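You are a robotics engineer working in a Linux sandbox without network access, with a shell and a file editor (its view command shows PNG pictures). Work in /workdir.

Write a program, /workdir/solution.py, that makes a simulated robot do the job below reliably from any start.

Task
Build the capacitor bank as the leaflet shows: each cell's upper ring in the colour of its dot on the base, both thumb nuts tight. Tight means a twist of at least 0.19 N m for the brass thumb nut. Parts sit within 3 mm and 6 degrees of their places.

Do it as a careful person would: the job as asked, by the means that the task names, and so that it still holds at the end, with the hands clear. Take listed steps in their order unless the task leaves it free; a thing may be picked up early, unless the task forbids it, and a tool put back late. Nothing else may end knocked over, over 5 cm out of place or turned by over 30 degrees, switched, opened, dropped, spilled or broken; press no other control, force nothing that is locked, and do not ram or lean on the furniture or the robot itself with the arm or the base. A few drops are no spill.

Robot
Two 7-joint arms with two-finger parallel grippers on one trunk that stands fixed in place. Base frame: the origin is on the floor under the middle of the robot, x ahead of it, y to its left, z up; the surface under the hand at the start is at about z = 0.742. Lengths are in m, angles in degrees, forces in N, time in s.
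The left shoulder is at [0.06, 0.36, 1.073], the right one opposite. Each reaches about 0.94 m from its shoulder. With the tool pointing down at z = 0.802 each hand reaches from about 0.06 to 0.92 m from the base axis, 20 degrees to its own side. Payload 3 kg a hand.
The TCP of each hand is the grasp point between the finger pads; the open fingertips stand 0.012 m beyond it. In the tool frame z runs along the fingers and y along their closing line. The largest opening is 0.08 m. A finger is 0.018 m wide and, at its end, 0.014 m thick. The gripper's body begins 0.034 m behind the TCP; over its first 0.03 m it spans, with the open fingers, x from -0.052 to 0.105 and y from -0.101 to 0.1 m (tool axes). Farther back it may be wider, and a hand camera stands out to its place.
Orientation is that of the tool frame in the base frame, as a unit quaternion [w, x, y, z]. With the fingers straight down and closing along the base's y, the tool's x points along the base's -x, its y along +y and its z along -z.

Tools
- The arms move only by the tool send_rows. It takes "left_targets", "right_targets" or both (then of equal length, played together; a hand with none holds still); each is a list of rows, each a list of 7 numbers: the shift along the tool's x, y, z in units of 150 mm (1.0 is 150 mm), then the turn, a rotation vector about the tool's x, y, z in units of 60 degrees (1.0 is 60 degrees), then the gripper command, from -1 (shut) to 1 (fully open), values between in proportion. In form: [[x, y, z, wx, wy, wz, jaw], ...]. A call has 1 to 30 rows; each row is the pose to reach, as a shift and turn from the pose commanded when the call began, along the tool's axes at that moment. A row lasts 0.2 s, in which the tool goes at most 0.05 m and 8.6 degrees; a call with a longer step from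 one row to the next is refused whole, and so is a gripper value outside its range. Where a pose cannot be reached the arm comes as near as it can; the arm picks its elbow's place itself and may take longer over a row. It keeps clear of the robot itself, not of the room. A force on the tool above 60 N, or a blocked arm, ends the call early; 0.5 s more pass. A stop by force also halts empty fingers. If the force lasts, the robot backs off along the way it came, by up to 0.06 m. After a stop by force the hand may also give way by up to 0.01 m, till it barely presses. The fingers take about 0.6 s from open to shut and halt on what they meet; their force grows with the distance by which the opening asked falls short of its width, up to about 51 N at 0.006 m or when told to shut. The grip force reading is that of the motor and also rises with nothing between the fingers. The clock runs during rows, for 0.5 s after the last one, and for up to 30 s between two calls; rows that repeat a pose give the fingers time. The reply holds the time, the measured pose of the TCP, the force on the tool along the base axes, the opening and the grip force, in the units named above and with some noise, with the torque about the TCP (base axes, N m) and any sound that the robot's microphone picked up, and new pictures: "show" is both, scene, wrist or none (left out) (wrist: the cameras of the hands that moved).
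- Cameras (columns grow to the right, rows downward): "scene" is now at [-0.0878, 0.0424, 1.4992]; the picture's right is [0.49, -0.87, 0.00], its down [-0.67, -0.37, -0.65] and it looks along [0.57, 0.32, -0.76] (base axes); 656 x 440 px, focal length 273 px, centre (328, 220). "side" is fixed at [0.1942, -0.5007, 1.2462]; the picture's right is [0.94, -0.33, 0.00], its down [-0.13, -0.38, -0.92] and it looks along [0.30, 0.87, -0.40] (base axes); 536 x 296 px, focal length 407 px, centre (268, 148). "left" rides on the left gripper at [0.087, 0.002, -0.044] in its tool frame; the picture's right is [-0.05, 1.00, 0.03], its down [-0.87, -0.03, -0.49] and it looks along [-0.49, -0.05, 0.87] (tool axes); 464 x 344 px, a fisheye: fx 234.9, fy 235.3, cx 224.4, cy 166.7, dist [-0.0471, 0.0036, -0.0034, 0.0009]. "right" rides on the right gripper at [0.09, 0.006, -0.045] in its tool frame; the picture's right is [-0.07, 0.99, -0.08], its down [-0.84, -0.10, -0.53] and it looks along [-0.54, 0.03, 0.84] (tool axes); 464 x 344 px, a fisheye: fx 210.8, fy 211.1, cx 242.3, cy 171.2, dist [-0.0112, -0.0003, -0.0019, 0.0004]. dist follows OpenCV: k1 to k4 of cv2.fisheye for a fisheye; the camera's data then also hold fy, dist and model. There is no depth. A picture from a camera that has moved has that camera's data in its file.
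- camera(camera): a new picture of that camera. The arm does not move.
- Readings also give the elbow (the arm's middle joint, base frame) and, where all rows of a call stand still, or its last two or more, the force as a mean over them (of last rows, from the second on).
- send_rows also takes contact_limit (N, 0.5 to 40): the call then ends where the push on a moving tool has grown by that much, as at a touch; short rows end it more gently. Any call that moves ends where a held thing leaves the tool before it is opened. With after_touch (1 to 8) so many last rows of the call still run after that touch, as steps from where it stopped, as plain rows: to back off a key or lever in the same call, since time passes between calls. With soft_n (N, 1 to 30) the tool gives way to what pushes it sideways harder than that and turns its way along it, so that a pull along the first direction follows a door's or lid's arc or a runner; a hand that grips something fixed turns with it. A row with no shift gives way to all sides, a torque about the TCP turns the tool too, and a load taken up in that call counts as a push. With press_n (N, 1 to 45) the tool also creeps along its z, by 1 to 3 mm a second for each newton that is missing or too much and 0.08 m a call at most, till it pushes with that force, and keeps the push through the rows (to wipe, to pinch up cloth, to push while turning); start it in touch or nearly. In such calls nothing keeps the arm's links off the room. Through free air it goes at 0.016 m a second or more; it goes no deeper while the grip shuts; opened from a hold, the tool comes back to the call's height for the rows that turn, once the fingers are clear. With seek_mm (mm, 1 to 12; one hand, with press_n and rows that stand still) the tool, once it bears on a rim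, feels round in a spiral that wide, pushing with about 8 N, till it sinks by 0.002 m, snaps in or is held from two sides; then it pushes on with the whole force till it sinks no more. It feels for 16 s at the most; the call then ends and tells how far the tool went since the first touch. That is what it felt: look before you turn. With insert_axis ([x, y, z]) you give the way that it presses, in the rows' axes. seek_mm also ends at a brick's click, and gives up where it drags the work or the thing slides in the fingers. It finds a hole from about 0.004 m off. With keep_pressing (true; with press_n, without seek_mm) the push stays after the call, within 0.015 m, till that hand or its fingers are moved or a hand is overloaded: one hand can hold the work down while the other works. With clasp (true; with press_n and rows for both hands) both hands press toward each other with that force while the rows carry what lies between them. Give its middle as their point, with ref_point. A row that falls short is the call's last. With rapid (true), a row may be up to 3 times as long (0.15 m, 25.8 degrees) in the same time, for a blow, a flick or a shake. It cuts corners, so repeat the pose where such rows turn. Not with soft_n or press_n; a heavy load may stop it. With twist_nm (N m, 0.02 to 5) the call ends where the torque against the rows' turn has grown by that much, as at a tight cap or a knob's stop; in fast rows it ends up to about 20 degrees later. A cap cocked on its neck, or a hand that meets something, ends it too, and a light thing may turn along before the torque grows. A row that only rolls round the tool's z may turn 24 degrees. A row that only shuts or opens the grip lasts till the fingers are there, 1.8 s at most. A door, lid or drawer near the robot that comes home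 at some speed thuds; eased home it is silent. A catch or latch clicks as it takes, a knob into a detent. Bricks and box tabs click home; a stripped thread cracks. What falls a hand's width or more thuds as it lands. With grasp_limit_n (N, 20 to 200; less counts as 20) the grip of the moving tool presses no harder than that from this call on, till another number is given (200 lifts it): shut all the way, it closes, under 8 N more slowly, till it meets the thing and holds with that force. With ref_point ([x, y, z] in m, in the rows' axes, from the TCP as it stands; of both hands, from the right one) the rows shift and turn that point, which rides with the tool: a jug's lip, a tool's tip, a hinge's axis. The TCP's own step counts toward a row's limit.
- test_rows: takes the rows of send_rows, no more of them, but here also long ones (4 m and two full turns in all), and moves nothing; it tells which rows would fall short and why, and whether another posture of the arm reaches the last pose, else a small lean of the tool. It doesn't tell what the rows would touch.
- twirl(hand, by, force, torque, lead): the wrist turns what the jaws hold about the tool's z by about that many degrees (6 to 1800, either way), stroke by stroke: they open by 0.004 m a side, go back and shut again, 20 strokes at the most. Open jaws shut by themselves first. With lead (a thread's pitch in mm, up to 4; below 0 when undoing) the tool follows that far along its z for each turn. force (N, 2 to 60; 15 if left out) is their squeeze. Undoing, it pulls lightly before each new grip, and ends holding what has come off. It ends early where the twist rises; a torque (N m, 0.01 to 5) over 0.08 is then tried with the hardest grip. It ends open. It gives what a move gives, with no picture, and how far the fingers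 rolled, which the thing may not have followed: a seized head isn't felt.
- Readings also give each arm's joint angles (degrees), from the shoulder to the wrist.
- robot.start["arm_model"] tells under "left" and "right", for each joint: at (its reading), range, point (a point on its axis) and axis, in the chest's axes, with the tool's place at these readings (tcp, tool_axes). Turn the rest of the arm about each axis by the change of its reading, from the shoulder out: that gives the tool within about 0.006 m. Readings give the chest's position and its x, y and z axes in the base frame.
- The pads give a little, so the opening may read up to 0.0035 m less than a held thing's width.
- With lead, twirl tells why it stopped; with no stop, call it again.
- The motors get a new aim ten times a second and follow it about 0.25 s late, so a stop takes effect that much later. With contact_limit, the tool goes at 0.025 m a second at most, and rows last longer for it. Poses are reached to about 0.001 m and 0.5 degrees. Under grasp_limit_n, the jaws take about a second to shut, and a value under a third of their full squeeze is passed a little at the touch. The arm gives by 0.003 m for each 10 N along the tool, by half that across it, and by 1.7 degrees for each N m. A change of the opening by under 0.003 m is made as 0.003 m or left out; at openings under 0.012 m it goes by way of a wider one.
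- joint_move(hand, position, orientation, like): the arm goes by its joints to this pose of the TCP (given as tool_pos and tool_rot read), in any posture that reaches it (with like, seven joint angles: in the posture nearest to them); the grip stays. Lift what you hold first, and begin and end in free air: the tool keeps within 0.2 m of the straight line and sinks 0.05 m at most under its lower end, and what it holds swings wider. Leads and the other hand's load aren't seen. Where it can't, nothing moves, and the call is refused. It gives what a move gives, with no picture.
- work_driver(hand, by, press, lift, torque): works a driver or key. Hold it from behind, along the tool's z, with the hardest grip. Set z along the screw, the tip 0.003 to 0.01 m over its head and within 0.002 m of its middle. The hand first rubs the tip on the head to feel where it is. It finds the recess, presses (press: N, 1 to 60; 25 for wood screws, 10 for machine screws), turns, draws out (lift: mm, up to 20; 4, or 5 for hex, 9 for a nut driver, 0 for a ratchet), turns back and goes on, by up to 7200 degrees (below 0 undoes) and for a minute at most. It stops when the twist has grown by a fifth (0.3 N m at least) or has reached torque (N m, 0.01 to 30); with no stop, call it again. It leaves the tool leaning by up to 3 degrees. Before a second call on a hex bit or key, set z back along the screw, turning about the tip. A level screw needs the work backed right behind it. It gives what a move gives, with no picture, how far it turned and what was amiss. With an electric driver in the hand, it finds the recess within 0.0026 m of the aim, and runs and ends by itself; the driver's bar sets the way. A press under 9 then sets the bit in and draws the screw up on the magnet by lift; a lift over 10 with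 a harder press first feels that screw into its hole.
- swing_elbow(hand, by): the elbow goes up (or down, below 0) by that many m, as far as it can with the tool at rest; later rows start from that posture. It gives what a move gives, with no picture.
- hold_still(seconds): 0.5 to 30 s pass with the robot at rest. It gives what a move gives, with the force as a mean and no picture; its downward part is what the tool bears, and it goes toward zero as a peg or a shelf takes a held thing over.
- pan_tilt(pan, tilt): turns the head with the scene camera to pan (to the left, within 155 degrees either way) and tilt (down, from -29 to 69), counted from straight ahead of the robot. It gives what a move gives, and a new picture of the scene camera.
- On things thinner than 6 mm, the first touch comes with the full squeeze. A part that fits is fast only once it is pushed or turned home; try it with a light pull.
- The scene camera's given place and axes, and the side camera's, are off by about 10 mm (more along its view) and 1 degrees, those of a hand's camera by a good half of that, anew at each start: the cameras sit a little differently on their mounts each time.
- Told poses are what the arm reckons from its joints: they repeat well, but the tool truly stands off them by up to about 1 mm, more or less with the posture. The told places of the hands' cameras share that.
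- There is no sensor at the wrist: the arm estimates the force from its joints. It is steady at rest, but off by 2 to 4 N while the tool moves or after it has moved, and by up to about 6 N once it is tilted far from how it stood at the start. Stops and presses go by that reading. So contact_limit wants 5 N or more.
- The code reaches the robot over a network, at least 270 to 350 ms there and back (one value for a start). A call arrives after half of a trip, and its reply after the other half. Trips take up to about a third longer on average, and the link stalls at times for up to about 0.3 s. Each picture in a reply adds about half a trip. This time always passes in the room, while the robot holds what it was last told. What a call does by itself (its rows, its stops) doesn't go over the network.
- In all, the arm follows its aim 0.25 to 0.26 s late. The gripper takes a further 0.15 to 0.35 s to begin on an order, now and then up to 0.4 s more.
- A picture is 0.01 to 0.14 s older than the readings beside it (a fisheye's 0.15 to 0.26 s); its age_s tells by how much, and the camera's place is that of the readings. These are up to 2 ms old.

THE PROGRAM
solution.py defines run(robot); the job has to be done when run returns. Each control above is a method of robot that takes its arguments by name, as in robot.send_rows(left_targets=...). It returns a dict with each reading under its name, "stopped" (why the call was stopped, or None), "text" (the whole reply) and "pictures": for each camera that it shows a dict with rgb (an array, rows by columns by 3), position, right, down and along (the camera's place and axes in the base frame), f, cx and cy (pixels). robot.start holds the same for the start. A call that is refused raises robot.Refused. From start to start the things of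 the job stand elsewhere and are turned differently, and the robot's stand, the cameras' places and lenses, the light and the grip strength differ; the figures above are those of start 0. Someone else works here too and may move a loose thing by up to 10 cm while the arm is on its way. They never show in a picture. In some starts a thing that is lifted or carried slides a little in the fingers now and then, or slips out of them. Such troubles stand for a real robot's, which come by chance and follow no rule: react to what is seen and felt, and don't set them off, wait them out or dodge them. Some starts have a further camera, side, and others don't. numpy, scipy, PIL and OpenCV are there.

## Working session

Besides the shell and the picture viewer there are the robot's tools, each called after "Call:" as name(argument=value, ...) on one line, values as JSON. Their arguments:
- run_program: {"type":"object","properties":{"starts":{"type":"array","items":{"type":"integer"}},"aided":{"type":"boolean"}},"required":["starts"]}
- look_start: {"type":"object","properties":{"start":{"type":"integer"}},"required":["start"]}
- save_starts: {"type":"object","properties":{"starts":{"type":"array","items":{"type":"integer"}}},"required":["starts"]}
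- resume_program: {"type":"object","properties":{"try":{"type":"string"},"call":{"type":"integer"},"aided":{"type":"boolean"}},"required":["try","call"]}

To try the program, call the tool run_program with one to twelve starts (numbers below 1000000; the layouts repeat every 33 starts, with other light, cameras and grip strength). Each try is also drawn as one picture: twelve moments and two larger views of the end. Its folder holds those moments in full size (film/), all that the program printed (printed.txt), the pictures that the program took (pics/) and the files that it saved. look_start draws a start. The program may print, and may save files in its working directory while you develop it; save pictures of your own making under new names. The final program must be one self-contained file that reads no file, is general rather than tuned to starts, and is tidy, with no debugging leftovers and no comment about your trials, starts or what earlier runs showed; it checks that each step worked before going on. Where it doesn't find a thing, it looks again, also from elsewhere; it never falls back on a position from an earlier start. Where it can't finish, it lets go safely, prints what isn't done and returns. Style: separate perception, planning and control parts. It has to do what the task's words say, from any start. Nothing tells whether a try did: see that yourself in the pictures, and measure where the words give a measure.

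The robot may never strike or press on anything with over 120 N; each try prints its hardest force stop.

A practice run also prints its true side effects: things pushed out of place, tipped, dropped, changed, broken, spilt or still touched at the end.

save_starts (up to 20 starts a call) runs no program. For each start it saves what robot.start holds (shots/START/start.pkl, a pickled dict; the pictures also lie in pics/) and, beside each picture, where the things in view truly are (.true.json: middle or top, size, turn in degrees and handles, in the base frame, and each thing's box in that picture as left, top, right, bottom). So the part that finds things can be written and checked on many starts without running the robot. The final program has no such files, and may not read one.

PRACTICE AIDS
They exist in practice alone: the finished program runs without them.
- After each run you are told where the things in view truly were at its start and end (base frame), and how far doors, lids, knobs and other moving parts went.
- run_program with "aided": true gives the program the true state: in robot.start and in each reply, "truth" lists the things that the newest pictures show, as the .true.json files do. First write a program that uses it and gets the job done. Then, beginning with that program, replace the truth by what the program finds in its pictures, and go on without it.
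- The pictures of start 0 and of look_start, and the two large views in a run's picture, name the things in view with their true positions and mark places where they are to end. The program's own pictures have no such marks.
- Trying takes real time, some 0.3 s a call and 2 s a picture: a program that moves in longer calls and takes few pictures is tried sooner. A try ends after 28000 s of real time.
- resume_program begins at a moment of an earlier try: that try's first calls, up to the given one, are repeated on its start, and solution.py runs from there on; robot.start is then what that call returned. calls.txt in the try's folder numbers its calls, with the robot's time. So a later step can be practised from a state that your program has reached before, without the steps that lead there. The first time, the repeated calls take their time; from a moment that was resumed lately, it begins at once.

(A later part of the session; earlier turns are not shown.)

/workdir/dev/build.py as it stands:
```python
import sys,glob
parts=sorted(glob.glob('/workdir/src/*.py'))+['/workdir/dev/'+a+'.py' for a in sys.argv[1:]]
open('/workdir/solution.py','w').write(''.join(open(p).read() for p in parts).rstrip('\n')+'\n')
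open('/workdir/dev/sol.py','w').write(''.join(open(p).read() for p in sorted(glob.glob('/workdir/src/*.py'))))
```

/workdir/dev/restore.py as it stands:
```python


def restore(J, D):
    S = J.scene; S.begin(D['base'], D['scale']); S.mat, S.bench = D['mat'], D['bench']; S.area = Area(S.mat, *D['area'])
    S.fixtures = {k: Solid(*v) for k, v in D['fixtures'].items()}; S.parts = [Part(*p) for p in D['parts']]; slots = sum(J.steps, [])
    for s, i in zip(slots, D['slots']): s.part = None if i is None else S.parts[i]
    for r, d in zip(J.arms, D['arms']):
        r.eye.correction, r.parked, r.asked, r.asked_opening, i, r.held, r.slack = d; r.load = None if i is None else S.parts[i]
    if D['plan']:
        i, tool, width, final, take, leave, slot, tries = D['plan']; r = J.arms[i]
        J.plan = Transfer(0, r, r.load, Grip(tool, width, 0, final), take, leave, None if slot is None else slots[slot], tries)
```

```bash
cd /workdir && cat src/g_plan.py
```

```text
# ======================================================================================
# Planning: grips, transfers, outlooks and routes
# ======================================================================================

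GAPS = np.array([14, 10, 7, 4]) * MM  # how much wider than a part the fingers may open
EASY_REACH = 0.76


@dataclass
class Grip:
    """A way to hold a part: the tool's pose in the part's frame. Only a final grip can build the part in."""
    tool: np.ndarray
    width: float
    cost: float
    final: bool = True
    askew_cost: float = 8  # of taking the part a little askew, so that the closing fingers have to turn it


def grips_for(kind, shape, eye):
    mm, (long, wide, thick) = shape.unit, np.array(SIZES[kind]) * shape.unit

    def from_above(lowest, pitch, x=0.0, yaw=0):
        height = lowest + FINGERTIP * np.cos(np.radians(pitch)) + 9 * MM * abs(np.sin(np.radians(pitch)))
        return pose([x, 0, height], tool_rotation(yaw, pitch))

    def pinch(point, pitch, short, yaw=0.0):
        return pose(point, tool_rotation(yaw, pitch)) @ pose(-short * MM * Z)

    if kind == "cell":
        grips = [Grip(pinch(along * mm * Z, pitch, short), wide, 0.004 * abs(along) + 0.2 * short)
                 for pitch in range(-175, 180, 10) for along in (-26, -16, 0, 16, 26) for short in (2, 7)]
        grips += [Grip(pinch(along * mm * Z, pitch, 9, yaw), wide, 8, False)  # the very tips reach farthest
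                  for pitch in (-100, -90, -80, 80, 90, 100) for along in (-20, 0, 20) for yaw in (-3.5, 3.5)]
        grips += [Grip(pose(rotation=turn(Y, pitch)) @ pose(20 * mm * Z, TOOL_DOWN), wide, 0.3) for pitch in (0, 180)]
        for lying in pose(rotation=turn(X, [90, -90])):  # from end to end: over the terminals, or across from rim to rim
            grips.append(Grip(lying @ from_above(9 * mm, 0), CELL_BODY * mm + MM, 3, False, 25))
            grips += [Grip(lying @ pinch(0 * Z, pitch, 4, yaw), CELL_DIAGONAL * mm, cost, False, np.inf)
                      for yaw, cost in ((27, 7), (-27, 7), (21, 9), (-21, 9)) for pitch in range(-40, 41, 20)]
        grips = [grip for grip in grips if grip.width + 3 * MM < MAX_OPENING]
    elif kind == "nut":
        grips = [Grip(from_above(-1.5 * mm, pitch), wide, abs(pitch) / 90, pitch == 0) for pitch in range(-50, 51, 10)]
        grips += [Grip(pinch(-1.5 * mm * Z, pitch, 7), wide, 4, False) for pitch in (-158, -154, -90, -68, -64, 42, 90, 180)]  # when fallen
    elif kind in POSTS:
        grips = [Grip(from_above(-4 * mm, pitch), 9.8 * mm, abs(pitch) / 90) for pitch in range(-64, 65, 8)]
        # When it has fallen: by the tip, by the foot, or from end to end.
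        grips += [Grip(from_above(3 * mm, pitch), 9.8 * mm, 3, False) for pitch in range(-32, 33, 16)]
        grips += [Grip(pinch(-8 * mm * Z, pitch, 7), wide, 4, False) for pitch in (-158, -154, -108, -86, -82, 60, 63, 86, 108, 180)]
        grips += [Grip(pose(rotation=turn(X, -109)) @ from_above(-7 * mm, pitch), thick, 6, False) for pitch in range(-30, 31, 15)]
    elif kind == "link":
        grips = [Grip(from_above(0.3 * MM - thick / 2, pitch), wide, abs(pitch) / 15) for pitch in range(-30, 31, 10)]
        grips += [Grip(from_above(0.3 * MM - thick / 2, pitch, yaw=90), long, 1.5, False) for pitch in range(-30, 46, 15)]
    else:
        grips = [Grip(from_above(1.5 * MM - thick / 2, pitch, x * MM), wide, abs(pitch) / 15 + abs(x) / 40)
                 for pitch in range(-30, 31, 10) for x in range(-42, 43, 7)]
    if kind == "frame":  # with a finger in each of the middle holes
        grips += [Grip(from_above(1.5 * MM - thick / 2, pitch, yaw=90), 10 * mm, 1 + abs(pitch) / 15) for pitch in (-10, 0, 10)]
    clear = clearance(shape.solids, np.array([grip.tool for grip in grips]), PALM) > 5 * MM
    if kind == "bar":  # one of its holes has to show, or a slide along it would go unseen
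        hole = np.array([[SEATS[5] + x, 0, 4] for x in (-7, 10)]) * mm
        clear &= [eye.shows(carry(inverse(grip.tool), hole), wide).all() for grip in grips]
    return list(itertools.compress(grips, clear))


@dataclass
class Stations:
    """For each grip, the best way for one arm to hold a part that is at some pose."""
    grips: list
    costs: np.ndarray
    tools: np.ndarray


@dataclass
class Transfer:
    """One arm takes a part and sets it down: into its slot or, with no slot, on the bench to be taken anew.

    With no grip, the shut fingertips bear on the part and slide it along the bench.
    """
    cost: float
    arm: "Arm"
    part: Part
    grip: Grip
    take: np.ndarray
    leave: np.ndarray
    slot: Slot = None
    tries: int = 0  # troubles since the part was taken
    spin: np.ndarray = None  # which way round the part goes into its slot

    def __lt__(self, other):
        return self.cost < other.cost

    def holds_as_planned(self):
        return is_near(inverse(self.arm.held), self.grip.tool, 4 * MM)


@dataclass
class Stroke:
    """How an arm turns a nut: it rolls by so many degrees about a middle pose, which is given in the base's frame."""
    arm: "Arm"
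    sweep: float
    middle: np.ndarray
    width: float


def finger_gaps(solids, tools, width):
    """How much wider than a part the fingers can open at each tool pose, with some room left round them."""
    gaps = np.zeros(len(tools))
    for gap in GAPS:
        if not gaps.all():
            gaps[gaps == 0] = gap * (clearance(solids, shifted(tools[gaps == 0], 3 * MM * Z), finger_balls(width + gap, gap / 4)) > 0)
    return gaps


def way_out(tool):
    """The steepest direction in which open fingers slide off a part."""
    return unit(Z - tool[2, 1] * tool[:3, 1])


def squeeze_cost(room, least, plenty):
    return np.where(room < least, np.inf, (1 - ramp(room, least, plenty)) ** 2)


def least_cost(stations):
    return min(of_arm.costs.min() for of_arm in stations.values())


def slots_for(part, parts, slots):
    """The slots that a part may have: a cell leaves those alone that standing cells fit as they stand."""
    slots = [slot for slot in slots if slot.kind == part.kind]

    def spare(tilt):
        standing = [other for other in parts if other is not part and abs(angle_between(other.frame[:3, 2], Z) - tilt) < 30]
        return sum(slot.tilt == tilt for slot in slots) > len(standing)

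    return [slot for slot in slots if part.kind != "cell" or spare(slot.tilt)] or slots


class Planner:
    """Chooses how the arms reach things, by trying out many poses of the tool."""

    def __init__(self, scene, arms):
        self.scene, self.arms = scene, arms
        self.failures = []  # tool poses that did not work
        self.foreseen = []  # solids that are not there yet
        self.random = np.random.default_rng(0)

    def obstacles(self, without=None):
        columns = [Solid(pose(arm.kinematics.shoulder - 0.2 * Z), (0.1, 0.1, 0.3), True) for arm in self.arms]
        return self.scene.solids(without) + columns + self.foreseen

    @lru_cache(maxsize=None)
    def grips(self, arm, kind):
        return grips_for(kind, self.scene.shapes[kind], arm.eye)

    def posture_costs(self, arm, tools, solids, least_room, seed=None):
        """How awkward each tool pose is for the arm (infinite: out of reach), and the joints for it."""
        joints, reached = arm.kinematics.solve(tools, seed)
        costs = (2 * squeeze_cost(arm.kinematics.spare(joints), -1, 18) + 0.3 * joints[:, 2] ** 2
                 + 3 * squeeze_cost(ball_clearance(solids, *arm.kinematics.link_balls(joints)), least_room, AMPLE))
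        return np.where(reached, costs, np.inf), joints

    def descent_costs(self, arm, tools, solids):
        """How awkward it is for the arm to come straight down to each tool pose without changing its posture."""
        costs, joints = self.posture_costs(arm, tools, solids, 5 * MM)
        good = np.isfinite(costs)
        if good.any():
            more, raised = self.posture_costs(arm, shifted(tools[good], 0.11 * Z), solids, 5 * MM, joints[good])
            costs[good] += 0.3 * more + 6 * squeeze_cost(-abs(raised - joints[good])[:, ::2].max(1), -0.7, -0.25)
        return costs

    def pose_costs(self, arm, tools, width, gap, solids):
        """How awkward it is to come down to each tool pose, for a part of this width and the gap wished for."""
        tests = [lambda t: np.where(angle_between(t[:, :3, 2], -Z) < 66, (angle_between(t[:, :3, 2], -Z) / 50) ** 2, np.inf),
                 lambda t: np.where(arm.kinematics.shortfall(t) < 0, 0, np.inf),
                 lambda t: np.where(clearance(solids, shifted(t, 1.5 * MM * Z), finger_balls(width + GAPS[-1])) > 0.2 * MM, 0, np.inf),
                 lambda t: 3 * squeeze_cost(clearance(solids, t, PALM), 1.5 * MM, 14 * MM),
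                 lambda t: 4 * squeeze_cost(finger_gaps(solids, t, width), MM, gap),
                 lambda t: self.descent_costs(arm, t, solids)]
        costs = np.zeros(len(tools))
        for test in tests:
            if np.isfinite(costs).any():
                costs[np.isfinite(costs)] += test(tools[np.isfinite(costs)])
        return costs + self.failure_costs(tools)

    def failure_costs(self, tools):
        """Keeps plans away from the tool poses that did not work."""
        marks = PALM[::200, :3]
        return sum(4 * ramp(length(carry(tools, marks) - carry(failed, marks), axis=-1).max(1), 0.08, 0.01) for failed in self.failures)

    def allows(self, plan, tool):
        """Whether the arm of a transfer can let go at another pose than planned."""
        return np.isfinite(self.pose_costs(plan.arm, tool[None], plan.grip.width, GAPS[2], self.obstacles(plan.part))[0])

    def stations(self, arm, grips, part, frame, taking):
        """Tries every grip in every way in which it fits the part at this pose, and a little askew for taking it."""
        solids, spins = self.obstacles(part), pose(rotation=turn(Z, np.arange(0, 360, 180 if part.kind in PLATES else 10)))
        tools = frame @ spins @ np.array([grip.tool for grip in grips])[:, None]
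        axis, skews = Z, np.zeros(1)
        if taking and part.kind not in PLATES and abs(frame[2, 2]) < 0.5:
            skews = np.array([0, -14, 14, -27, 27])
        elif taking and part.kind in PLATES:
            axis, skews = frame[:3, 0], np.array([0, -4, 4, -9, 9])
        tools = np.concatenate([pose(tools[..., :3, 3], turn(axis, skew) @ tools[..., :3, :3]) for skew in skews], axis=1)
        costs = np.array([np.where(skews, grip.askew_cost + 3 * abs(skews) / max(skews.max(), 1), 0) for grip in grips]).repeat(len(spins), 1)
        widths = np.array([grip.width for grip in grips])
        for width in np.unique(widths):
            chosen, gap = widths == width, GAPS[0 if taking else 2]
            costs[chosen] += self.pose_costs(arm, tools[chosen].reshape(-1, 4, 4), width, gap, solids).reshape(-1, costs.shape[1])
        if not taking:  # the dots show best from in front of the base
            costs += 0.2 * (1 + tools[..., :3, 0] @ self.scene.base[:3, 1])
        best = np.arange(len(grips)), costs.argmin(1)
        return Stations(grips, costs[best], tools[best])

    def both_arms(self, part, frame, taking):
        return {arm: self.stations(arm, self.grips(arm, part.kind), part, frame, taking) for arm in self.arms}

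    @staticmethod
    def cheapest(part, takes, leaves, slot):
        """The best transfer, given the arms' stations at its two ends."""
        options = []
        for arm, take in takes.items():
            costs = take.costs + leaves[arm].costs + [grip.cost if grip.final or not slot else np.inf for grip in take.grips]
            k = int(np.argmin(costs))
            options.append(Transfer(costs[k] + 0.4 * arm.parked, arm, part, take.grips[k], take.tools[k], leaves[arm].tools[k], slot))
        return min(options)

    def into_slots(self, part, takes, goals):
        return min(self.cheapest(part, takes, leaves, slot) for slot, leaves in goals.items())

    def transfer(self, wishes):
        """The best way of one of the parts into one of its slots, by way of a free spot on the bench if need be."""
        leaves, options = {}, []
        for part, slots in wishes.items():
            leaves.update({slot: self.both_arms(part, slot.pose(self.scene), False) for slot in slots if slot not in leaves})
            takes, goals = self.both_arms(part, part.frame, True), {slot: leaves[slot] for slot in slots}
            options.append((least_cost(takes), part, takes, goals))
        best = min(self.into_slots(*option[1:]) for option in options)
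        for least, part, takes, goals in sorted(options, key=first):
            for tried, spot in enumerate(self.free_spots(part) if best.cost > least + 7 else []):
                onward = self.into_slots(part, self.both_arms(part, spot, True), goals).cost + 2
                if onward + least < best.cost:
                    relay = self.cheapest(part, takes, self.both_arms(part, spot, False), None)
                    best = min(best, replace(relay, cost=relay.cost + onward))
                if best.cost < least + 7 + 0.5 * tried:
                    break
        return best

    def choose(self, slots, may_slide):
        """The next transfer toward these slots.

        What lies loose on the bank goes first; then come lying cells, while there is room to tip them in.
        """
        scene, parts = self.scene, [part for kind in dict.fromkeys(slot.kind for slot in slots) for part in self.scene.loose(kind)]

        def rank(part):
            return not scene.is_on_bank(part), abs(part.frame[2, 2]) > 0.5

        for _, group in itertools.groupby(sorted(parts, key=rank), rank):
            plan = self.transfer({part: slots_for(part, parts, slots) for part in group})
            if np.isfinite(plan.cost):
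                return plan
        fallen = [part for part in parts if part.kind in (*POSTS, "nut") and part.frame[2, 2] < 0.5]
        for plan in itertools.chain(map(self.righting, fallen), map(self.sliding, parts if may_slide else [])):
            if plan:
                return plan
        raise Trouble(f"no {slots[0].kind} can be brought into its place")

    def righting(self, part):
        """A transfer that tips a fallen post or nut so far that it drops upright (a flipped nut: onto its rim).

        Where there is no room for that, it only brings the part to a free spot. None if there is no way.
        """
        takes, tilt = self.both_arms(part, part.frame, True), angle_between(part.frame[:3, 2], Z)
        for tipped, fall in ((76, 9 * MM), (0, 2 * MM)):
            ways = [self.cheapest(part, takes, self.both_arms(part, shifted(spot, fall * Z), False), None)
                    for spot in self.free_spots(part, max(tilt - tipped, 0))]
            if ways and np.isfinite(min(ways).cost):
                return replace(min(ways), tries=1)
        return None

    def slide_ways(self, part, solids):
        """The ways by which a part can slide without meeting anything. A lying cell slides only along its axis."""
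        if part.kind == "cell":
            directions = unit(part.frame[:3, 2] * [[1, 1, 0], [-1, -1, 0]])[:2 * (abs(part.frame[2, 2]) < 0.6)]
        else:
            directions = turn(Z, np.arange(0, 360, 30)) @ self.scene.base[:3, 0]
        for direction in directions:
            spans = np.arange(0, 61, 5)
            room = clearance(solids, shifted(part.frame, (np.outer(spans, direction) + 4 * Z) * MM), self.scene.shapes[part.kind].balls)
            free = spans[np.minimum.accumulate(room) > min(room[0], 2 * MM) - MM]
            yield from (span * MM * direction for span in free[::-4] if span > 10)

    def sliding(self, part):
        """A slide that brings a part to where it can be taken, or nearer to a free spot. None if there is no way."""
        solids, options = self.obstacles(part), []
        goal = next(self.free_spots(part), self.scene.mat)[:3, 3]
        top = np.r_[part.frame[:2, 3], carry(part.frame, self.scene.shapes[part.kind].edges[:, 0])[:, 2].max()]
        yaws, leans = lattice(np.arange(0, 360, 10), np.arange(-48, 49, 8)).reshape(-1, 2).T
        rotations = np.r_[tool_rotation(yaws, leans), tool_rotation(yaws, 0, leans)]
        tips = np.c_[-np.sign(rotations[:, 2, :2].round(6)) * [9 * MM, 14 * MM], np.full(len(rotations), FINGERTIP)]
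        touches = pose(rotation=rotations) @ pose(-tips)  # each with the middle of its lowest edge at the origin
        if part.kind == "cell":  # an edge along the cell would roll it away
            touches = touches[abs(unit(np.cross(Z, rotations[:, :, 2].round(6))) @ part.frame[:3, 2]) < 0.75]
        for way in self.slide_ways(part, solids):
            onward = min(least_cost(self.both_arms(part, shifted(part.frame, way), True)), 20) + 20 * length(top + way - goal)
            lead = np.clip(unit(way) @ part.frame[:3, :3] * SIZES[part.kind] * self.scene.unit / 4, -0.02, 0.02)
            starts = shifted(touches, top + part.frame[:3, :3] @ lead * [1, 1, 0])
            for arm in self.arms:
                costs = sum(self.pose_costs(arm, tools, 0, GAPS[2], solids) for tools in (starts, shifted(starts, way))) / 2
                start = starts[np.argmin(costs)]
                options.append(Transfer(onward + costs.min(), arm, part, None, start, shifted(start, way)))
        return min((option for option in options if np.isfinite(option.cost)), default=None)

    def clearing(self, part):
        """A transfer to a free spot for a part that the finished bank would wall in, or None."""
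        scene, takes, ways = self.scene, self.both_arms(part, part.frame, True), []
        self.foreseen = [Solid(scene.base, np.array([SEATS[5] + 17.5, 17.5, 82]) * scene.unit)]
        later = least_cost(self.both_arms(part, part.frame, True))
        if later > least_cost(takes) + 3:
            ways = [self.cheapest(part, takes, self.both_arms(part, spot, False), None) for spot in self.free_spots(part)]
        self.foreseen = []
        return min((way for way in ways if way.cost < later), default=None)

    def base_shift(self):
        """The short way by which to draw the loose base nearer, if the arms would hardly reach its ends."""
        rods = carry(self.scene.base, np.outer(RODS, X) * self.scene.unit)
        spans = np.min([length((rods - arm.kinematics.shoulder)[:, :2], axis=1) for arm in self.arms], axis=0)
        return -np.clip(spans.max() - EASY_REACH, 0, 0.032) * self.scene.base[:3, 1]

    def onward(self, plan, slots):
        """A new way for a part as it now lies in the fingers: into one of the slots, else to a free spot, else back."""
        arm, part, grips = plan.arm, plan.part, [replace(plan.grip, tool=inverse(plan.arm.held))]

        def way_to(frame, slot):
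            takes = {arm: Stations(grips, np.zeros(1), plan.take[None])}
            return self.cheapest(part, takes, {arm: self.stations(arm, grips, part, frame, False)}, slot)

        def choices():
            yield [way_to(slot.pose(self.scene), slot) for slot in slots if slot.kind == part.kind], np.inf
            if not plan.slot:
                yield [way_to(plan.leave @ inverse(plan.grip.tool), None)], 4
            for fall in (0, 4 * MM, 9 * MM):  # the fingertips may stand out under the part
                yield [way_to(shifted(spot, fall * Z), None) for spot in self.free_spots(part)], np.inf

        for ways, most in choices():
            if ways and min(ways).cost < most:
                return replace(min(ways), tries=plan.tries)
        return replace(plan, grip=grips[0], leave=plan.take, slot=None)

    def free_spots(self, part, tilt=None):
        """Poses in which a part could rest for a while: on the mat, the roomiest and handiest first, or in the tray."""
        scene, stance = self.scene, turn(X, STANCES[part.kind][0][0] if tilt is None else tilt)
        height = -(scene.shapes[part.kind].edges[:, 0] @ stance[2]).min()
        points = Area(scene.mat, (-0.3, 0.36), (-0.18 if part.kind in BEAMS else -0.15, 0.15)).grid(0.01, [height]).reshape(-1, 3)
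        yaws = [90, 270, 60, 300, 120, 240, 0, 180] if stance[2, 2] < 0.99 else [0, 45, 90, 135] if part.kind == "link" else [0]
        frames = pose(points[:, None], scene.mat[:3, :3] @ turn(Z, yaws) @ stance).reshape(-1, 4, 4)
        others = [solid for solid in self.obstacles(part) if solid is not scene.fixtures["bench"]]
        spans = np.array([length(frames[:, :2, 3] - arm.kinematics.shoulder[:2], axis=1) for arm in self.arms])
        costs = (3 * squeeze_cost(clearance(others, frames, scene.shapes[part.kind].balls[::4]), 8 * MM, AMPLE)
                 + 10 * ((spans - 0.55) ** 2).sum(0) + 0.05 * np.tile(np.arange(len(yaws)), len(points)))
        for _ in range(12):
            if np.isfinite(costs.min()):
                spot = frames[np.argmin(costs)]
                yield spot
                costs += 3 * (length(frames[:, :3, 3] - spot[:3, 3], axis=1) < 0.07) * (abs(frames - spot)[:, :3, :3].max((1, 2)) < 0.1)
        for place in scene.tray_places() if part.kind == "cell" else []:
            if all(length((other.frame - place)[:2, 3]) > 0.058 for other in scene.parts if other is not part):
                yield place

    def outlooks(self, arm, points, heights):
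        """Free poses from which the camera sees all the points: their costs, the tool's poses and the joints."""
        count, middle, solids, draw = 4000, points.mean(0), self.obstacles(), self.random.uniform
        tools = pose(middle + draw([-0.22, -0.22, heights[0]], [0.22, 0.22, heights[1]], (count, 3)),
                     tool_rotation(heading(middle - arm.kinematics.shoulder) + draw(-110, 110, count), draw(-35, 35, count), draw(-25, 25, count)))
        tools = tools[arm.eye.shows(carry(inverse(tools), points), MAX_OPENING).all(1)]
        tools = tools[angle_between((tools @ arm.eye.mount)[:, None, :3, 3] - points, Z).max(1) < 57][:900]
        tools = tools[clearance(solids, tools, np.vstack([PALM, finger_balls(MAX_OPENING)])) > 0.025]
        if not len(tools):
            return np.zeros(0), tools, np.zeros((0, 7))
        costs, joints = self.posture_costs(arm, tools, solids, 0.025)
        return costs[costs < 1.5], tools[costs < 1.5], joints[costs < 1.5]

    def views_of(self, arm, point, reach, height, count):
        """Up to so many stops (tool pose, joints) from which the camera sees a point from different sides."""
        points = point + np.array([X, Y, Z, -X, -Y, -Z, 0 * Z]) * [reach, reach, 0.04]
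        costs, tools, joints = self.outlooks(arm, points, (height - 0.02, height + 0.02))
        sides, stops, now = (tools @ arm.eye.mount)[:, :3, 3] - point, [], arm.joints
        costs = costs + (angle_between(sides, Z) / 35) ** 2
        for _ in range(min(count, len(tools))):
            k = np.argmin(costs + 0.4 * abs(joints - now).max(1))
            stops.append((tools[k], joints[k]))
            costs, now = costs + 4 * ramp(angle_between(sides, sides[k]), 42, 0), joints[k]
        return stops

    def calibration_stops(self, arm, count):
        sized = resized(self.scene.base, self.scene.scale)
        dots = np.vstack([carry(sized, DOTS[::5] * MM) + 0.018 * side for side in (X, Y, -X, -Y)] + [carry(sized, DOTS * MM)])
        _, tools, joints = self.outlooks(arm, dots, (0.14, 0.28))
        chosen = most_telling(arm.eye, tools, sized, count) if len(tools) else []
        return [(tools[k], joints[k]) for k in sorted(chosen, key=lambda k: joints[k, 6])]

    def standoff(self, arm, tool, body, without, seed=None):
        """A stop over a tool pose, where the hand and its load are above the work and well clear of everything."""
        lowest = (carry(tool, body[:, :3])[:, 2] - body[:, 3]).min()
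        level = self.scene.base[2, 3] + ROD_HEIGHT * self.scene.unit + 0.03
        offsets = lattice(*[[0, -0.03, 0.03, -0.06, 0.06]] * 2, [0, 0.04, 0.08]).reshape(-1, 3)
        tools, solids = shifted(tool, offsets + max(level - lowest, 0) * Z), self.obstacles(without)
        costs, joints = self.posture_costs(arm, tools, solids, 0, arm.kinematics.solve(tool[None], seed)[0])
        costs += 15 * length(offsets, axis=1) + 20 * (1 - ramp(clearance(solids, tools, body), 0, 0.025))
        if not np.isfinite(costs.min()):
            raise Trouble("there is no room for the arm")
        return tools[np.argmin(costs)], joints[np.argmin(costs)]

    def route(self, arm, stop, body, without):
        """Stops (tool pose, joints) between which the joints can swing straight, ending at the given one."""
        kinematics, solids = arm.kinematics, self.obstacles(without)

        def room(start, end):
            path = np.linspace(start, end, 3 + int(np.degrees(abs(end - start).max()) / 4))
            return np.minimum(clearance(solids, kinematics.forward(path)[0], body), ball_clearance(solids, *kinematics.link_balls(path)))

        direct = room(arm.joints, stop[1])
        needed = min(0.018, direct[0] - 2 * MM, direct[-1] - 2 * MM)
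        if direct.min() >= needed:
            return [stop]
        seeds = arm.joints + self.random.uniform(0, 1, (100, 1)) * (stop[1] - arm.joints)
        offsets = self.random.uniform([-1, -1, 0], [1, 1, 1], (100, 3)) * np.linspace(0.04, 0.25, 100)[:, None]
        tools = shifted(kinematics.forward(seeds)[0], offsets)
        joints, reached = kinematics.solve(tools, seeds)
        early, late = [], []
        for via in zip(tools[reached], joints[reached]):
            there, onward = (room(end, via[1]).min() >= needed for end in (arm.joints, stop[1]))
            if there and onward:
                return [via, stop]
            early, late = early + [via] * int(there), late + [via] * int(onward)
        for one, other in itertools.product(early[:15], late[:15]):
            if room(one[1], other[1]).min() >= needed:
                return [one, other, stop]
        raise Trouble("there is no clear way for the arm")

    def stroke(self, slot):
        """The best way to turn the nut of a slot, with the fingers clear of the post and the elbow clear of the room."""
        solids, seat, options = self.obstacles(slot.part), slot.seat(self.scene), []
        for arm, sweep in itertools.product(self.arms, (120, 90, 60)):
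            grip = min(self.grips(arm, "nut"), key=lambda grip: grip.cost)
            tools = np.array([seat @ pose(rotation=turn(Z, np.arange(0, 360, 10) + yaw)) @ grip.tool
                              for yaw in np.linspace(sweep / 2, -sweep / 2, 7)])
            costs, joints = self.posture_costs(arm, tools[3], solids, 3 * MM)
            costs += 240 / sweep + 0.4 * arm.parked + self.failure_costs(tools[3])
            for row in tools:
                costs += 0.3 * self.posture_costs(arm, row, solids, 8 * MM, joints)[0]
                costs += squeeze_cost(clearance(solids, row, np.vstack([PALM, finger_balls(grip.width + GAPS[2])])), 0, 4 * MM)
            options.append((costs.min(), Stroke(arm, sweep, inverse(self.scene.base) @ tools[3, np.argmin(costs)], grip.width)))
        cost, stroke = min(options, key=first)
        if not np.isfinite(cost):
            raise Trouble(f"there is no room to turn the {slot.name}")
        return stroke

    def parking(self, arm):
        """A stop high in front of the arm's own shoulder, out of the other arm's way."""
        ahead = heading(self.scene.mat[:3, 1]) - 5 if arm.side == "left" else -25
        tool = pose(arm.kinematics.shoulder + turn(Z, ahead) @ [0.32, 0, 0.3], tool_rotation(ahead + 80 * (arm.side == "left")))
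        return tool, arm.kinematics.solve(tool[None])[0][0]
```

```bash
cd /workdir && grep -E 'SLID|bear|slid|trouble|no slide' runs/025_*/out.txt | cut -c1-170 | head -70; python3 dev/calls.py 024_start71 552 562 | cut -c1-260
```

```text
runs/025_start73/out.txt:no slide cell
runs/025_start73/out.txt:   [92] bear [ 0.2  0.1 -0.7] [-0.4  0.4  3.1] False
runs/025_start73/out.txt:   [93] slid [ 0.5 40.   0. ] [-0.4 -1.7  5.9]
runs/025_start73/out.txt:SLID bar from [556.21  -2.33 751.56] by [ 0.12 39.39  0.  ] ([0.557, 0.038, 0.751], -114.0, 0) ([0.557, 0.038, 0.751], -114.0, 0)
runs/025_start73/out.txt:trouble the nut is not where it was
runs/025_start73/out.txt:   [120] bear [ 0.4 -0.7 -0.8] [-0.5  0.9  6. ] False
runs/025_start73/out.txt:   [121] slid [ 34.3 -20.5   0. ] [-0.2 -0.2  6.5]
runs/025_start73/out.txt:SLID nut from [ 440.44 -118.02  753.9 ] by [ 33.34 -20.45   0.  ] ([0.474, -0.138, 0.753], -29.0, 0) ([0.474, -0.138, 0.753], -29.0, 0)
runs/025_start73/out.txt:   [141] bear [ 0.1  0.3 -1.4] [-0.2 -0.4  2.6] False
runs/025_start73/out.txt:   [142] slid [-13.8  20.8   0. ] [ 0.4 -0.8  2.1]
runs/025_start73/out.txt:SLID cell from [ 780.37 -166.51  764.19] by [-13.47  19.88   0.  ] ([0.768, -0.145, 0.763], 34.0, 90) ([0.768, -0.145, 0.763], 34.0, 90)
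runs/025_start73/out.txt:   [162] bear [ 0.1  0.1 -1.4] [ 0.4 -0.2  2.9] False
runs/025_start73/out.txt:   [163] slid [-13.1  -7.3   0. ] [1.7 0.6 4.3]
runs/025_start73/out.txt:SLID frame from [603.78 -72.54 752.03] by [-12.78  -6.63   0.  ] ([0.591, -0.079, 0.751], -120.0, 0) ([0.591, -0.079, 0.751], -120.0, 0)
runs/025_start76/out.txt:   [90] bear [ 0.3  0.2 -0.8] [-0.3 -0.8  3.3] False
runs/025_start76/out.txt:   [92] slid [ 30. -52.   0.] [-1.3  1.5  5.8]
runs/025_start76/out.txt:SLID cell from [781.18 319.86 756.24] by [ 30.58 -51.52   0.  ] ([0.812, 0.269, 0.755], -150.0, 90) ([0.812, 0.269, 0.755], -150.0, 90)
runs/025_start76/out.txt:   [111] bear [ 0.5  0.1 -0.2] [-1.2 -0.3  5.6] False
runs/025_start76/out.txt:   [112] slid [-17.9 -35.8   0. ] [1.3 1.4 4.8]
runs/025_start76/out.txt:SLID bar from [532.52 201.42 742.58] by [-17.97 -36.16   0.  ] ([0.515, 0.166, 0.742], -76.0, 0) ([0.515, 0.166, 0.742], -76.0, 0)
runs/025_start76/out.txt:   [131] bear [ 0.7  0.3 -0.3] [-1.2 -2.8  4. ] False
runs/025_start76/out.txt:   [133] slid [-26.9 -53.6   0. ] [-1.1 -2.1 -0.8]
runs/025_start76/out.txt:SLID nut from [808.26 102.71 745.11] by [ 0.1  -0.01  0.  ] ([0.638, -0.12, 0.744], 135.0, 0) ([0.638, -0.12, 0.744], 135.0, 0)
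runs/025_start76/out.txt:   [153] bear [ 0.1  0.3 -0.6] [-1.3 -0.4  7.1] False
runs/025_start76/out.txt:   [155] slid [-59.9  -3.6   0. ] [4.6 0.5 6.7]
runs/025_start76/out.txt:SLID nut from [ 637.87 -120.64  745.11] by [-59.02  -4.33   0.  ] ([0.579, -0.124, 0.744], 135.0, 0) ([0.579, -0.124, 0.744], 135.0, 0)
runs/025_start76/out.txt:   [175] bear [ 0.1  0.2 -0.6] [-1.4 -1.7  5.4] False
runs/025_start76/out.txt:   [176] slid [19.7  3.3  0. ] [-1.6 -0.8  4.2]
runs/025_start76/out.txt:SLID cell from [506.58 538.82 756.24] by [19.58  3.47  0.  ] ([0.526, 0.543, 0.755], 100.0, 90) ([0.526, 0.543, 0.755], 100.0, 90)
runs/025_start76/out.txt:   [196] bear [-0.1 -0.4 -2.4] [-0.8 -0.3  0.8] False
runs/025_start76/out.txt:   [197] slid [-1.2 20.   0. ] [-0.5 -4.2  5. ]
runs/025_start76/out.txt:SLID frame from [611.22 186.72 743.08] by [-1.3  13.76  0.  ] ([0.61, 0.201, 0.742], -81.0, 0) ([0.61, 0.201, 0.742], -81.0, 0)
runs/025_start93/out.txt:   [91] bear [-0.   0.2 -0.4] [-1.2  2.6  2.5] False
runs/025_start93/out.txt:   [92] slid [-23.9  -7.2   0. ] [0.  1.4 3.1]
runs/025_start93/out.txt:SLID cell from [884.19 350.69 766.06] by [-23.71  -7.67   0.  ] ([0.861, 0.343, 0.766], -73.0, 90) ([0.861, 0.343, 0.766], -73.0, 90)
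runs/025_start93/out.txt:   [112] bear [ 0.   0.1 -0.2] [ 0.9 -1.7  4.7] False
runs/025_start93/out.txt:   [113] slid [-18.8  -6.7   0. ] [3.1 0.4 4.8]
runs/025_start93/out.txt:SLID bar from [486.25  69.93 752.01] by [-18.    -7.74   0.  ] ([0.468, 0.063, 0.752], -96.0, 0) ([0.468, 0.063, 0.752], -96.0, 0)
runs/025_start93/out.txt:   [132] bear [ 0.3  0.3 -0.3] [0.6 1.9 2.7] True
runs/025_start93/out.txt:   [133] slid [18.9  6.7  0. ] [0.9 1.7 0.7]
runs/025_start93/out.txt:SLID nut from [ 446.02 -155.08  754.61] by [1.82 0.41 0.  ] ([0.506, -0.304, 0.754], 3.0, 0) ([0.506, -0.304, 0.754], 3.0, 0)
runs/025_start93/out.txt:   [152] bear [ 0.7 -0.  -0.1] [ 2.1 -1.7  6.3] False
runs/025_start93/out.txt:   [154] slid [-45.6  39.1   0. ] [ 0.  -3.1 12.6]
runs/025_start93/out.txt:SLID nut from [ 506.2  -305.62  754.61] by [-46.41  39.26   0.  ] ([0.46, -0.265, 0.754], 4.0, 0) ([0.46, -0.265, 0.754], 4.0, 0)
runs/025_start93/out.txt:   [174] bear [-0.   0.3 -0.5] [-3.8  1.2  5.2] False
runs/025_start93/out.txt:   [175] slid [23.5 -8.6  0. ] [-3.2  1.8  5.3]
runs/025_start93/out.txt:SLID cell from [517.67 321.23 766.06] by [22.65 -8.97  0.  ] ([0.54, 0.313, 0.766], 70.0, 90) ([0.54, 0.313, 0.766], 70.0, 90)
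runs/025_start93/out.txt:   [195] bear [-0.3 -0.3 -2.1] [-1.1  2.  -0.6] False
runs/025_start93/out.txt:   [196] slid [ -2.7 -14.7   0. ] [0.7 5.  3.9]
runs/025_start93/out.txt:SLID frame from [550.7   53.14 752.53] by [-1.51 -7.07  0.  ] ([0.549, 0.048, 0.752], -97.0, 0) ([0.549, 0.048, 0.752], -97.0, 0)
553 joint r [] t1370 p[552.9 124.9 898.7] yaw95 z[-0.1 0.1] F[-0.4 1.7 -1.] w26.5 
554 send_ r [5, 10] t1372 p[552.2 125.1 874.5] yaw95 z[-0.1 0.1] F[0.6 1.3 0.] w26.5 
556 send_ r [3, 10] t1374 p[552.5 125.1 870.7] yaw95 z[-0.1 0.1] F[0.4 1. -0.8] w26.5 
557 send_ r [10, 10] t1377 p[552.1 124.9 860.] yaw95 z[-0.1 0.1] F[0.4 1.2 -1.5] w26.5 
559 send_ r [11, 10] t1381 p[554.6 125.6 853.1] yaw94 z[-0.2 0.2] F[4.6 2.8 1.8] w27.3 stopped in row 11 (right hand): the force on the t
561 send_ r [4, 20] t1384 p[553.2 125.4 873.] yaw95 z[-0.1 0.1] F[1.5 1.7 -0.4] w27.3 
```

```bash
cd /workdir && cat dev/calls.py; cat dev/resume.py; cat dev/rec.py; sed -n 555,565p runs/024_start71/calls.txt; ls runs/024_start71 | head -20
```

```text
"""calls.py run from to [t] : compact list of calls"""
import sys,pickle,numpy as np
from scipy.spatial.transform import Rotation
np.set_printoptions(suppress=True, precision=1, linewidth=200)
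L=pickle.load(open(f'/workdir/runs/{sys.argv[1]}/log.pkl','rb'))
only=[a[5:] for a in sys.argv if a.startswith('only=')]
for i in range(int(sys.argv[2]),min(len(L),int(sys.argv[3])+1)):
    n,kw,r=L[i]
    if n=='camera' or (only and n not in only): continue
    s=kw.get('hand') or ('left' if 'left_targets' in kw else 'right')
    if 'refused' in r: print(i,n,r); continue
    o={k:(v if not isinstance(v,list) else len(v)) for k,v in kw.items() if k not in('position','orientation','like','hand')}
    R=Rotation.from_quat(np.roll(r[s+'_tool_rot'],-1)).as_matrix()
    t=f"{i} {n[:5]} {s[0]} {list(o.values())} t{r['clock']:.0f} p{np.array(r[s+'_tool_pos'])*1e3} yaw{np.degrees(np.arctan2(-R[1,0],-R[0,0])):.0f} z{np.degrees(R[:2,2])} F{np.array(r[s+'_force'])} w{r[s+'_grip_width']*1e3:.1f}"
    if 'j' in sys.argv: t+=f" J{np.array(r[s+'_joint angles']).round().astype(int)}"
    if 'm' in sys.argv: t+=f" M{r[s+'_moment']}"
    print(' '.join(t.split()).replace('[ ','[').replace(' ]',']'),(r.get('stopped') or '')[:50])
    if 't' in sys.argv: print('    ',r['text'])
"""resume.py run idx [calls] [extra..] : builds solution.py that goes on from the state saved at call idx of that run"""
import sys,pickle,base64,zlib,subprocess,numpy as np,copy,os
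run,idx=sys.argv[1],int(sys.argv[2]); calls=int(sys.argv[3]) if len(sys.argv)>3 else 1100
L=pickle.load(open(f'/workdir/runs/{run}/log.pkl','rb')); T=pickle.load(open(f'/workdir/runs/{run}/trace.pkl','rb'))
D=[t[2] for t in T if t[1]=='state' and t[0]==idx][-1]
st=copy.deepcopy(L[0][2]); st.pop('truth',0)
for p in st['pictures'].values(): p['rgb']=p['rgb']*0
last=[r for n,k,r in L[:idx+1] if 'left_tool_pos' in r][-1]; last={k:v for k,v in last.items() if k.startswith(('left_','right_'))}
blob=base64.b64encode(zlib.compress(pickle.dumps((st,last,D))))
open('/workdir/dev/_resume.py','w').write(open('/workdir/dev/restore.py').read()+f'''
import pickle as _p, base64 as _b, zlib as _z
_ST, _READ, _D = _p.loads(_z.decompress(_b.b64decode({blob!r})))
_init = Job.__init__
def _resumed(self, robot):
    robot.start = _ST; LOG[0] = ('start', {{}}, _ST); _init(self, robot)
    for r in self.arms: r.note(_READ)
    restore(self, _D); globals()['CALLS'] = {calls}; globals()['LIMIT'] = 1e9
Job.__init__ = _resumed
Lookout.survey = lambda self: None
''')
subprocess.run(['python3','/workdir/dev/build.py','_resume']+sys.argv[4:]+['rec'])


# ---- dev recorder ----
import pickle as _pk, contextlib as _cl, time as _time, sys as _sys, traceback as _tb
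np.set_printoptions(suppress=True, precision=2, linewidth=200)
LOG = []; TRACE = []; _NOW = [0]; _LAST = [0]; LIMIT = 2800; CALLS = 1300; _SEEN = set()
def trace(tag, *a):
    if tag == 'note': print(f'   [{len(LOG)-1}]', *[round(x, 1) if isinstance(x, float) else x.round(1) if isinstance(x, np.ndarray) else x for x in a]); return
    if tag == 'state':
        J = a[0]; S = J.scene; p = J.plan; slots = sum(J.steps, [])
        TRACE.append((len(LOG)-1, tag, dict(base=S.base, scale=S.scale, mat=S.mat, bench=S.bench, area=(S.area.x, S.area.y),
            fixtures={k: (s.frame, s.half, s.round, s.holes) for k, s in S.fixtures.items()}, parts=[(q.kind, q.frame, q.built_in) for q in S.parts],
            slots=[s.part and S.parts.index(s.part) for s in slots], arms=[(r.eye.correction, r.parked, r.asked, r.asked_opening, r.load and S.parts.index(r.load), r.held, r.slack) for r in J.arms],
            plan=p and p.arm.load and (J.arms.index(p.arm), p.grip.tool, p.grip.width, p.grip.final, p.take, p.leave, p.slot and slots.index(p.slot), p.tries))))
        if _NOW[0] > LIMIT or len(LOG) > CALLS: raise Trouble('dev limit')
        return
    if tag == 'plan':
        if a[0] is _LAST[0]: return
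        _LAST[0] = a[0]
        p = a[0]; print(f'   [{len(LOG)-1}] t={_NOW[0]:.0f} cost {p.cost:.1f} at {p.part.frame[:3,3]*1e3} tilt {angle_between(p.take[:3,2],-Z):.0f}/{angle_between(p.leave[:3,2],-Z):.0f} grip {p.grip and p.grip.tool[:3,3]*1e3}')
        TRACE.append((len(LOG)-1, tag, p.part.kind, p.take, p.leave, p.grip and p.grip.tool, p.slot and p.slot.name)); return
    kind, shape, guess, frame, views, screens, support, sure = a
    v = views[0]; R = v.tool[:3, :3].T if tag == 'held' else np.eye(3)
    print(f'      [{len(LOG)-1}] ~{tag} {kind} d {(R@(frame-guess)[:3,3]*1e3).round(1)} r {(R@rotation_vector(frame[:3,:3]@guess[:3,:3].T)).round(1)} sup {support:.2f} {sure:.2f}')
    TRACE.append((len(LOG)-1, tag, kind, guess, frame, [(s.frame, s.half, s.round, s.holes) for s in screens], support, shape.unit / MM, v.eye.correction))
class _Rec:
    def __init__(s, robot): s._r = robot; s.start = robot.start; s.Refused = robot.Refused; LOG.append(('start', {}, robot.start))
    def __getattr__(s, name):
        f = getattr(s._r, name)
        def call(**kw):
            try: r = f(**kw)
            except s.Refused as e:
                LOG.append((name, kw, {'refused': str(e)})); print(f'   [{len(LOG)-1}] {name} REFUSED {e}'); raise
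            LOG.append((name, kw, r)); _NOW[0] = r.get('clock', _NOW[0])
            if r.get('stopped') and 'as was asked' not in r['stopped']: print(f'   [{len(LOG)-1}] {name} STOP {r["stopped"].split("; the commanded")[0]}')
            for k in r:
                if not k.startswith(('left_', 'right_', 'chest', 'head', 'left joints', 'right joints', 'taken', 'stopped')) and k not in ('text', 'clock', 'truth', 'pictures') and (k, str(r[k])) not in _SEEN: _SEEN.add((k, str(r[k]))); print(f'   [{len(LOG)-1}] KEY {k}: {r[k]}')
            return r
        return call
_run = run
def run(robot):
    try:
        with open('out.txt', 'w', buffering=1) as f, _cl.redirect_stdout(f):
            try: _run(_Rec(robot))
            except Exception: _tb.print_exc(file=f)
            print('cpu', round(_time.process_time(), 1))
    finally: _pk.dump(LOG, open('log.pkl', 'wb')); _pk.dump(TRACE, open('trace.pkl', 'wb'))
    print(''.join(open('out.txt').readlines()[-2:])[-250:])
555 1372.7 s camera
556 1374.4 s send_rows
557 1377.3 s send_rows
558 1377.7 s camera
559 1380.9 s send_rows
560 1381.3 s camera
561 1383.5 s send_rows
562 1383.8 s camera
563 1385.6 s send_rows
564 1388.2 s send_rows
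565 1388.6 s camera
calls.txt
film
film.png
log.pkl
out.txt
pics
printed.txt
solution.py
trace.pkl
```

```bash
cd /workdir && grep -v '~' runs/024_start71/out.txt | awk '/black post/{f=1} f' | cut -c1-200 | head -70
```

```text
right hand: black post to black post
   [482] t=1224 cost 0.0 at [ 474.21 -265.41  756.12] tilt 0/0 grip [0.   0.   8.09]
   [489] grip 8.6 9.6 14.0
   [494] DROP black post at [560.5  21.5 889.3]
trouble: the right hand did not get down: the held thing left the tool
   [515] black post [ 1. -0.  0.] [ 0.9  0.5 -0. ]
left hand: red post to red post
   [515] t=1288 cost 0.4 at [ 303.71 -110.38  756.12] tilt 0/0 grip [0.   0.   8.09]
   [523] grip 8.9 9.6 14.0
   [532] sink [ 0.6 -0.4 -0.5] False miss [ 1.2 -0.3  0.3]
   [540] red post [ 0.9 -0.   0. ] [-0.3  0.8 -0. ]
right hand: bar to clamp bar
   [540] t=1339 cost 0.6 at [344.83 122.44 749.28] tilt 0/0 grip [0.   0.   9.59]
   [548] grip 26.5 27.4 14.0
   [558] sink [ 0.1 -0.9  8.9] False miss [1.  9.1 0.2]
   [559] send_rows STOP stopped in row 11 (right hand): the force on the tool passed its limit at 152 N (the readings are from after the stop)
   [559] KEY stops so far: 1, the hardest at 152 N
   [560] sink [2.3 0.1 1.5] True miss [5.2 8.8 2.3]
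   [565] sink [-0.2 -0.1 16.5] True miss [ 0.2 16.9  0.3]
   [570] sink [-0.2  0.2 16.6] True miss [ 1.2 17.2  0.4]
   [575] sink [-0.9  2.1 14.4] True miss [ 3.4 15.4  0.5]
   [580] sink [-0.2 -0.1 16.9] True miss [ 1.2 17.2  0.3]
   [585] sink [ 0.2 -0.3 16.5] True miss [ 0.8 16.7  0.3]
   [590] sink [-0.2 -0.3 16.7] True miss [ 3.  16.9  0.4]
   [595] sink [ 0.1  1.3 12.3] False miss [ 4.  15.   1.1]
trouble: the clamp bar does not go in
   [597] t=1434 cost 2.6 at [552.02 128.72 853.47] tilt 0/3 grip [-3.94 -0.51  7.78]
   [607] sink [ 0.8  0.7 17.3] True miss [ 1.3 17.3  0.3]
   [612] sink [ 0.9  1.  17. ] True miss [ 1.5 17.1  0.3]
   [617] sink [ 0.6  0.7 17. ] True miss [ 2.1 17.1  0.2]
   [622] sink [ 1.  -1.  15.4] True miss [ 2.7 15.5  0.3]
   [627] sink [ 0.7  0.8 17. ] True miss [ 0.7 17.1  0.5]
   [632] sink [ 0.8  0.5 16.7] True miss [ 2.3 16.7  0.3]
   [637] sink [ 0.3  0.3 17.1] True miss [ 2.9 17.3  0.5]
   [642] sink [ 0.  -1.1  9.3] False miss [3.8 9.3 0.2]
   [644] sink [-0.2 -1.3  1.6] True miss [4.  2.2 0.3]
   [652] clamp bar [0.2 0.  0.1] [-0.1  0.1  0. ]
right hand: nut to right thumb nut
   [652] t=1528 cost 0.0 at [ 687.5  -255.01  751.72] tilt 0/0 grip [ 0.    0.   10.53]
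   [660] grip 24.3 25.4 14.0
   [663] DROP nut at [ 669.3 -198.2  902.2]
trouble: the right arm stopped on its way: the held thing left the tool
left hand: nut to left thumb nut
   [679] t=1580 cost 0.4 at [ 394.94 -251.92  751.72] tilt 0/0 grip [ 0.    0.   10.53]
   [688] grip 24.0 25.4 14.0
   [697] sink [ 0.3 -0.1  1.3] True miss [0.8 1.4 0.3]
   [705] left thumb nut [0.3 2.6 1.3] [-0.1  0.3  2.3]
right hand: nut to a free spot
   [705] t=1639 cost 3.2 at [ 668.95 -194.46  751.72] tilt 20/20 grip [ 0.    0.   12.89]
   [713] grip 24.0 25.4 14.0
right hand: nut to right thumb nut
   [720] t=1683 cost 0.1 at [472.29   2.63 751.72] tilt 0/0 grip [ 0.    0.   10.53]
   [727] grip 24.3 25.4 14.0
   [736] sink [0.2 0.3 1.1] True miss [0.6 1.4 0.4]
   [744] right thumb nut [0.3 2.  2. ] [0.1 0.2 1.5]
right hand: turning the right thumb nut
right hand: turning the left thumb nut
   [844] nip 3.0 -0.01 -0.02 -0.4
   [846] nip 4.5 0.07 -0.02 0.1
   [848] nip 6.8 0.00 -0.02 -0.3
   [850] nip 10.1 -0.05 -0.02 0.1
   [852] nip 15.2 0.04 -0.02 -0.1
   [853] nip 20.0 -0.01 -0.02 -0.1
   [854] nip 20.0 0.00 -0.02 -0.1
   [855] nip 20.0 0.03 -0.02 -0.1
   [856] nip 20.0 0.12 -0.02 -0.1
   [858] nip 20.0 -0.04 -0.02 -0.1
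   [859] nip 20.0 0.10 -0.02 -0.1
   [860] nip 20.0 -0.03 -0.02 -0.1
   [861] nip 20.0 0.10 -0.02 -0.1
```

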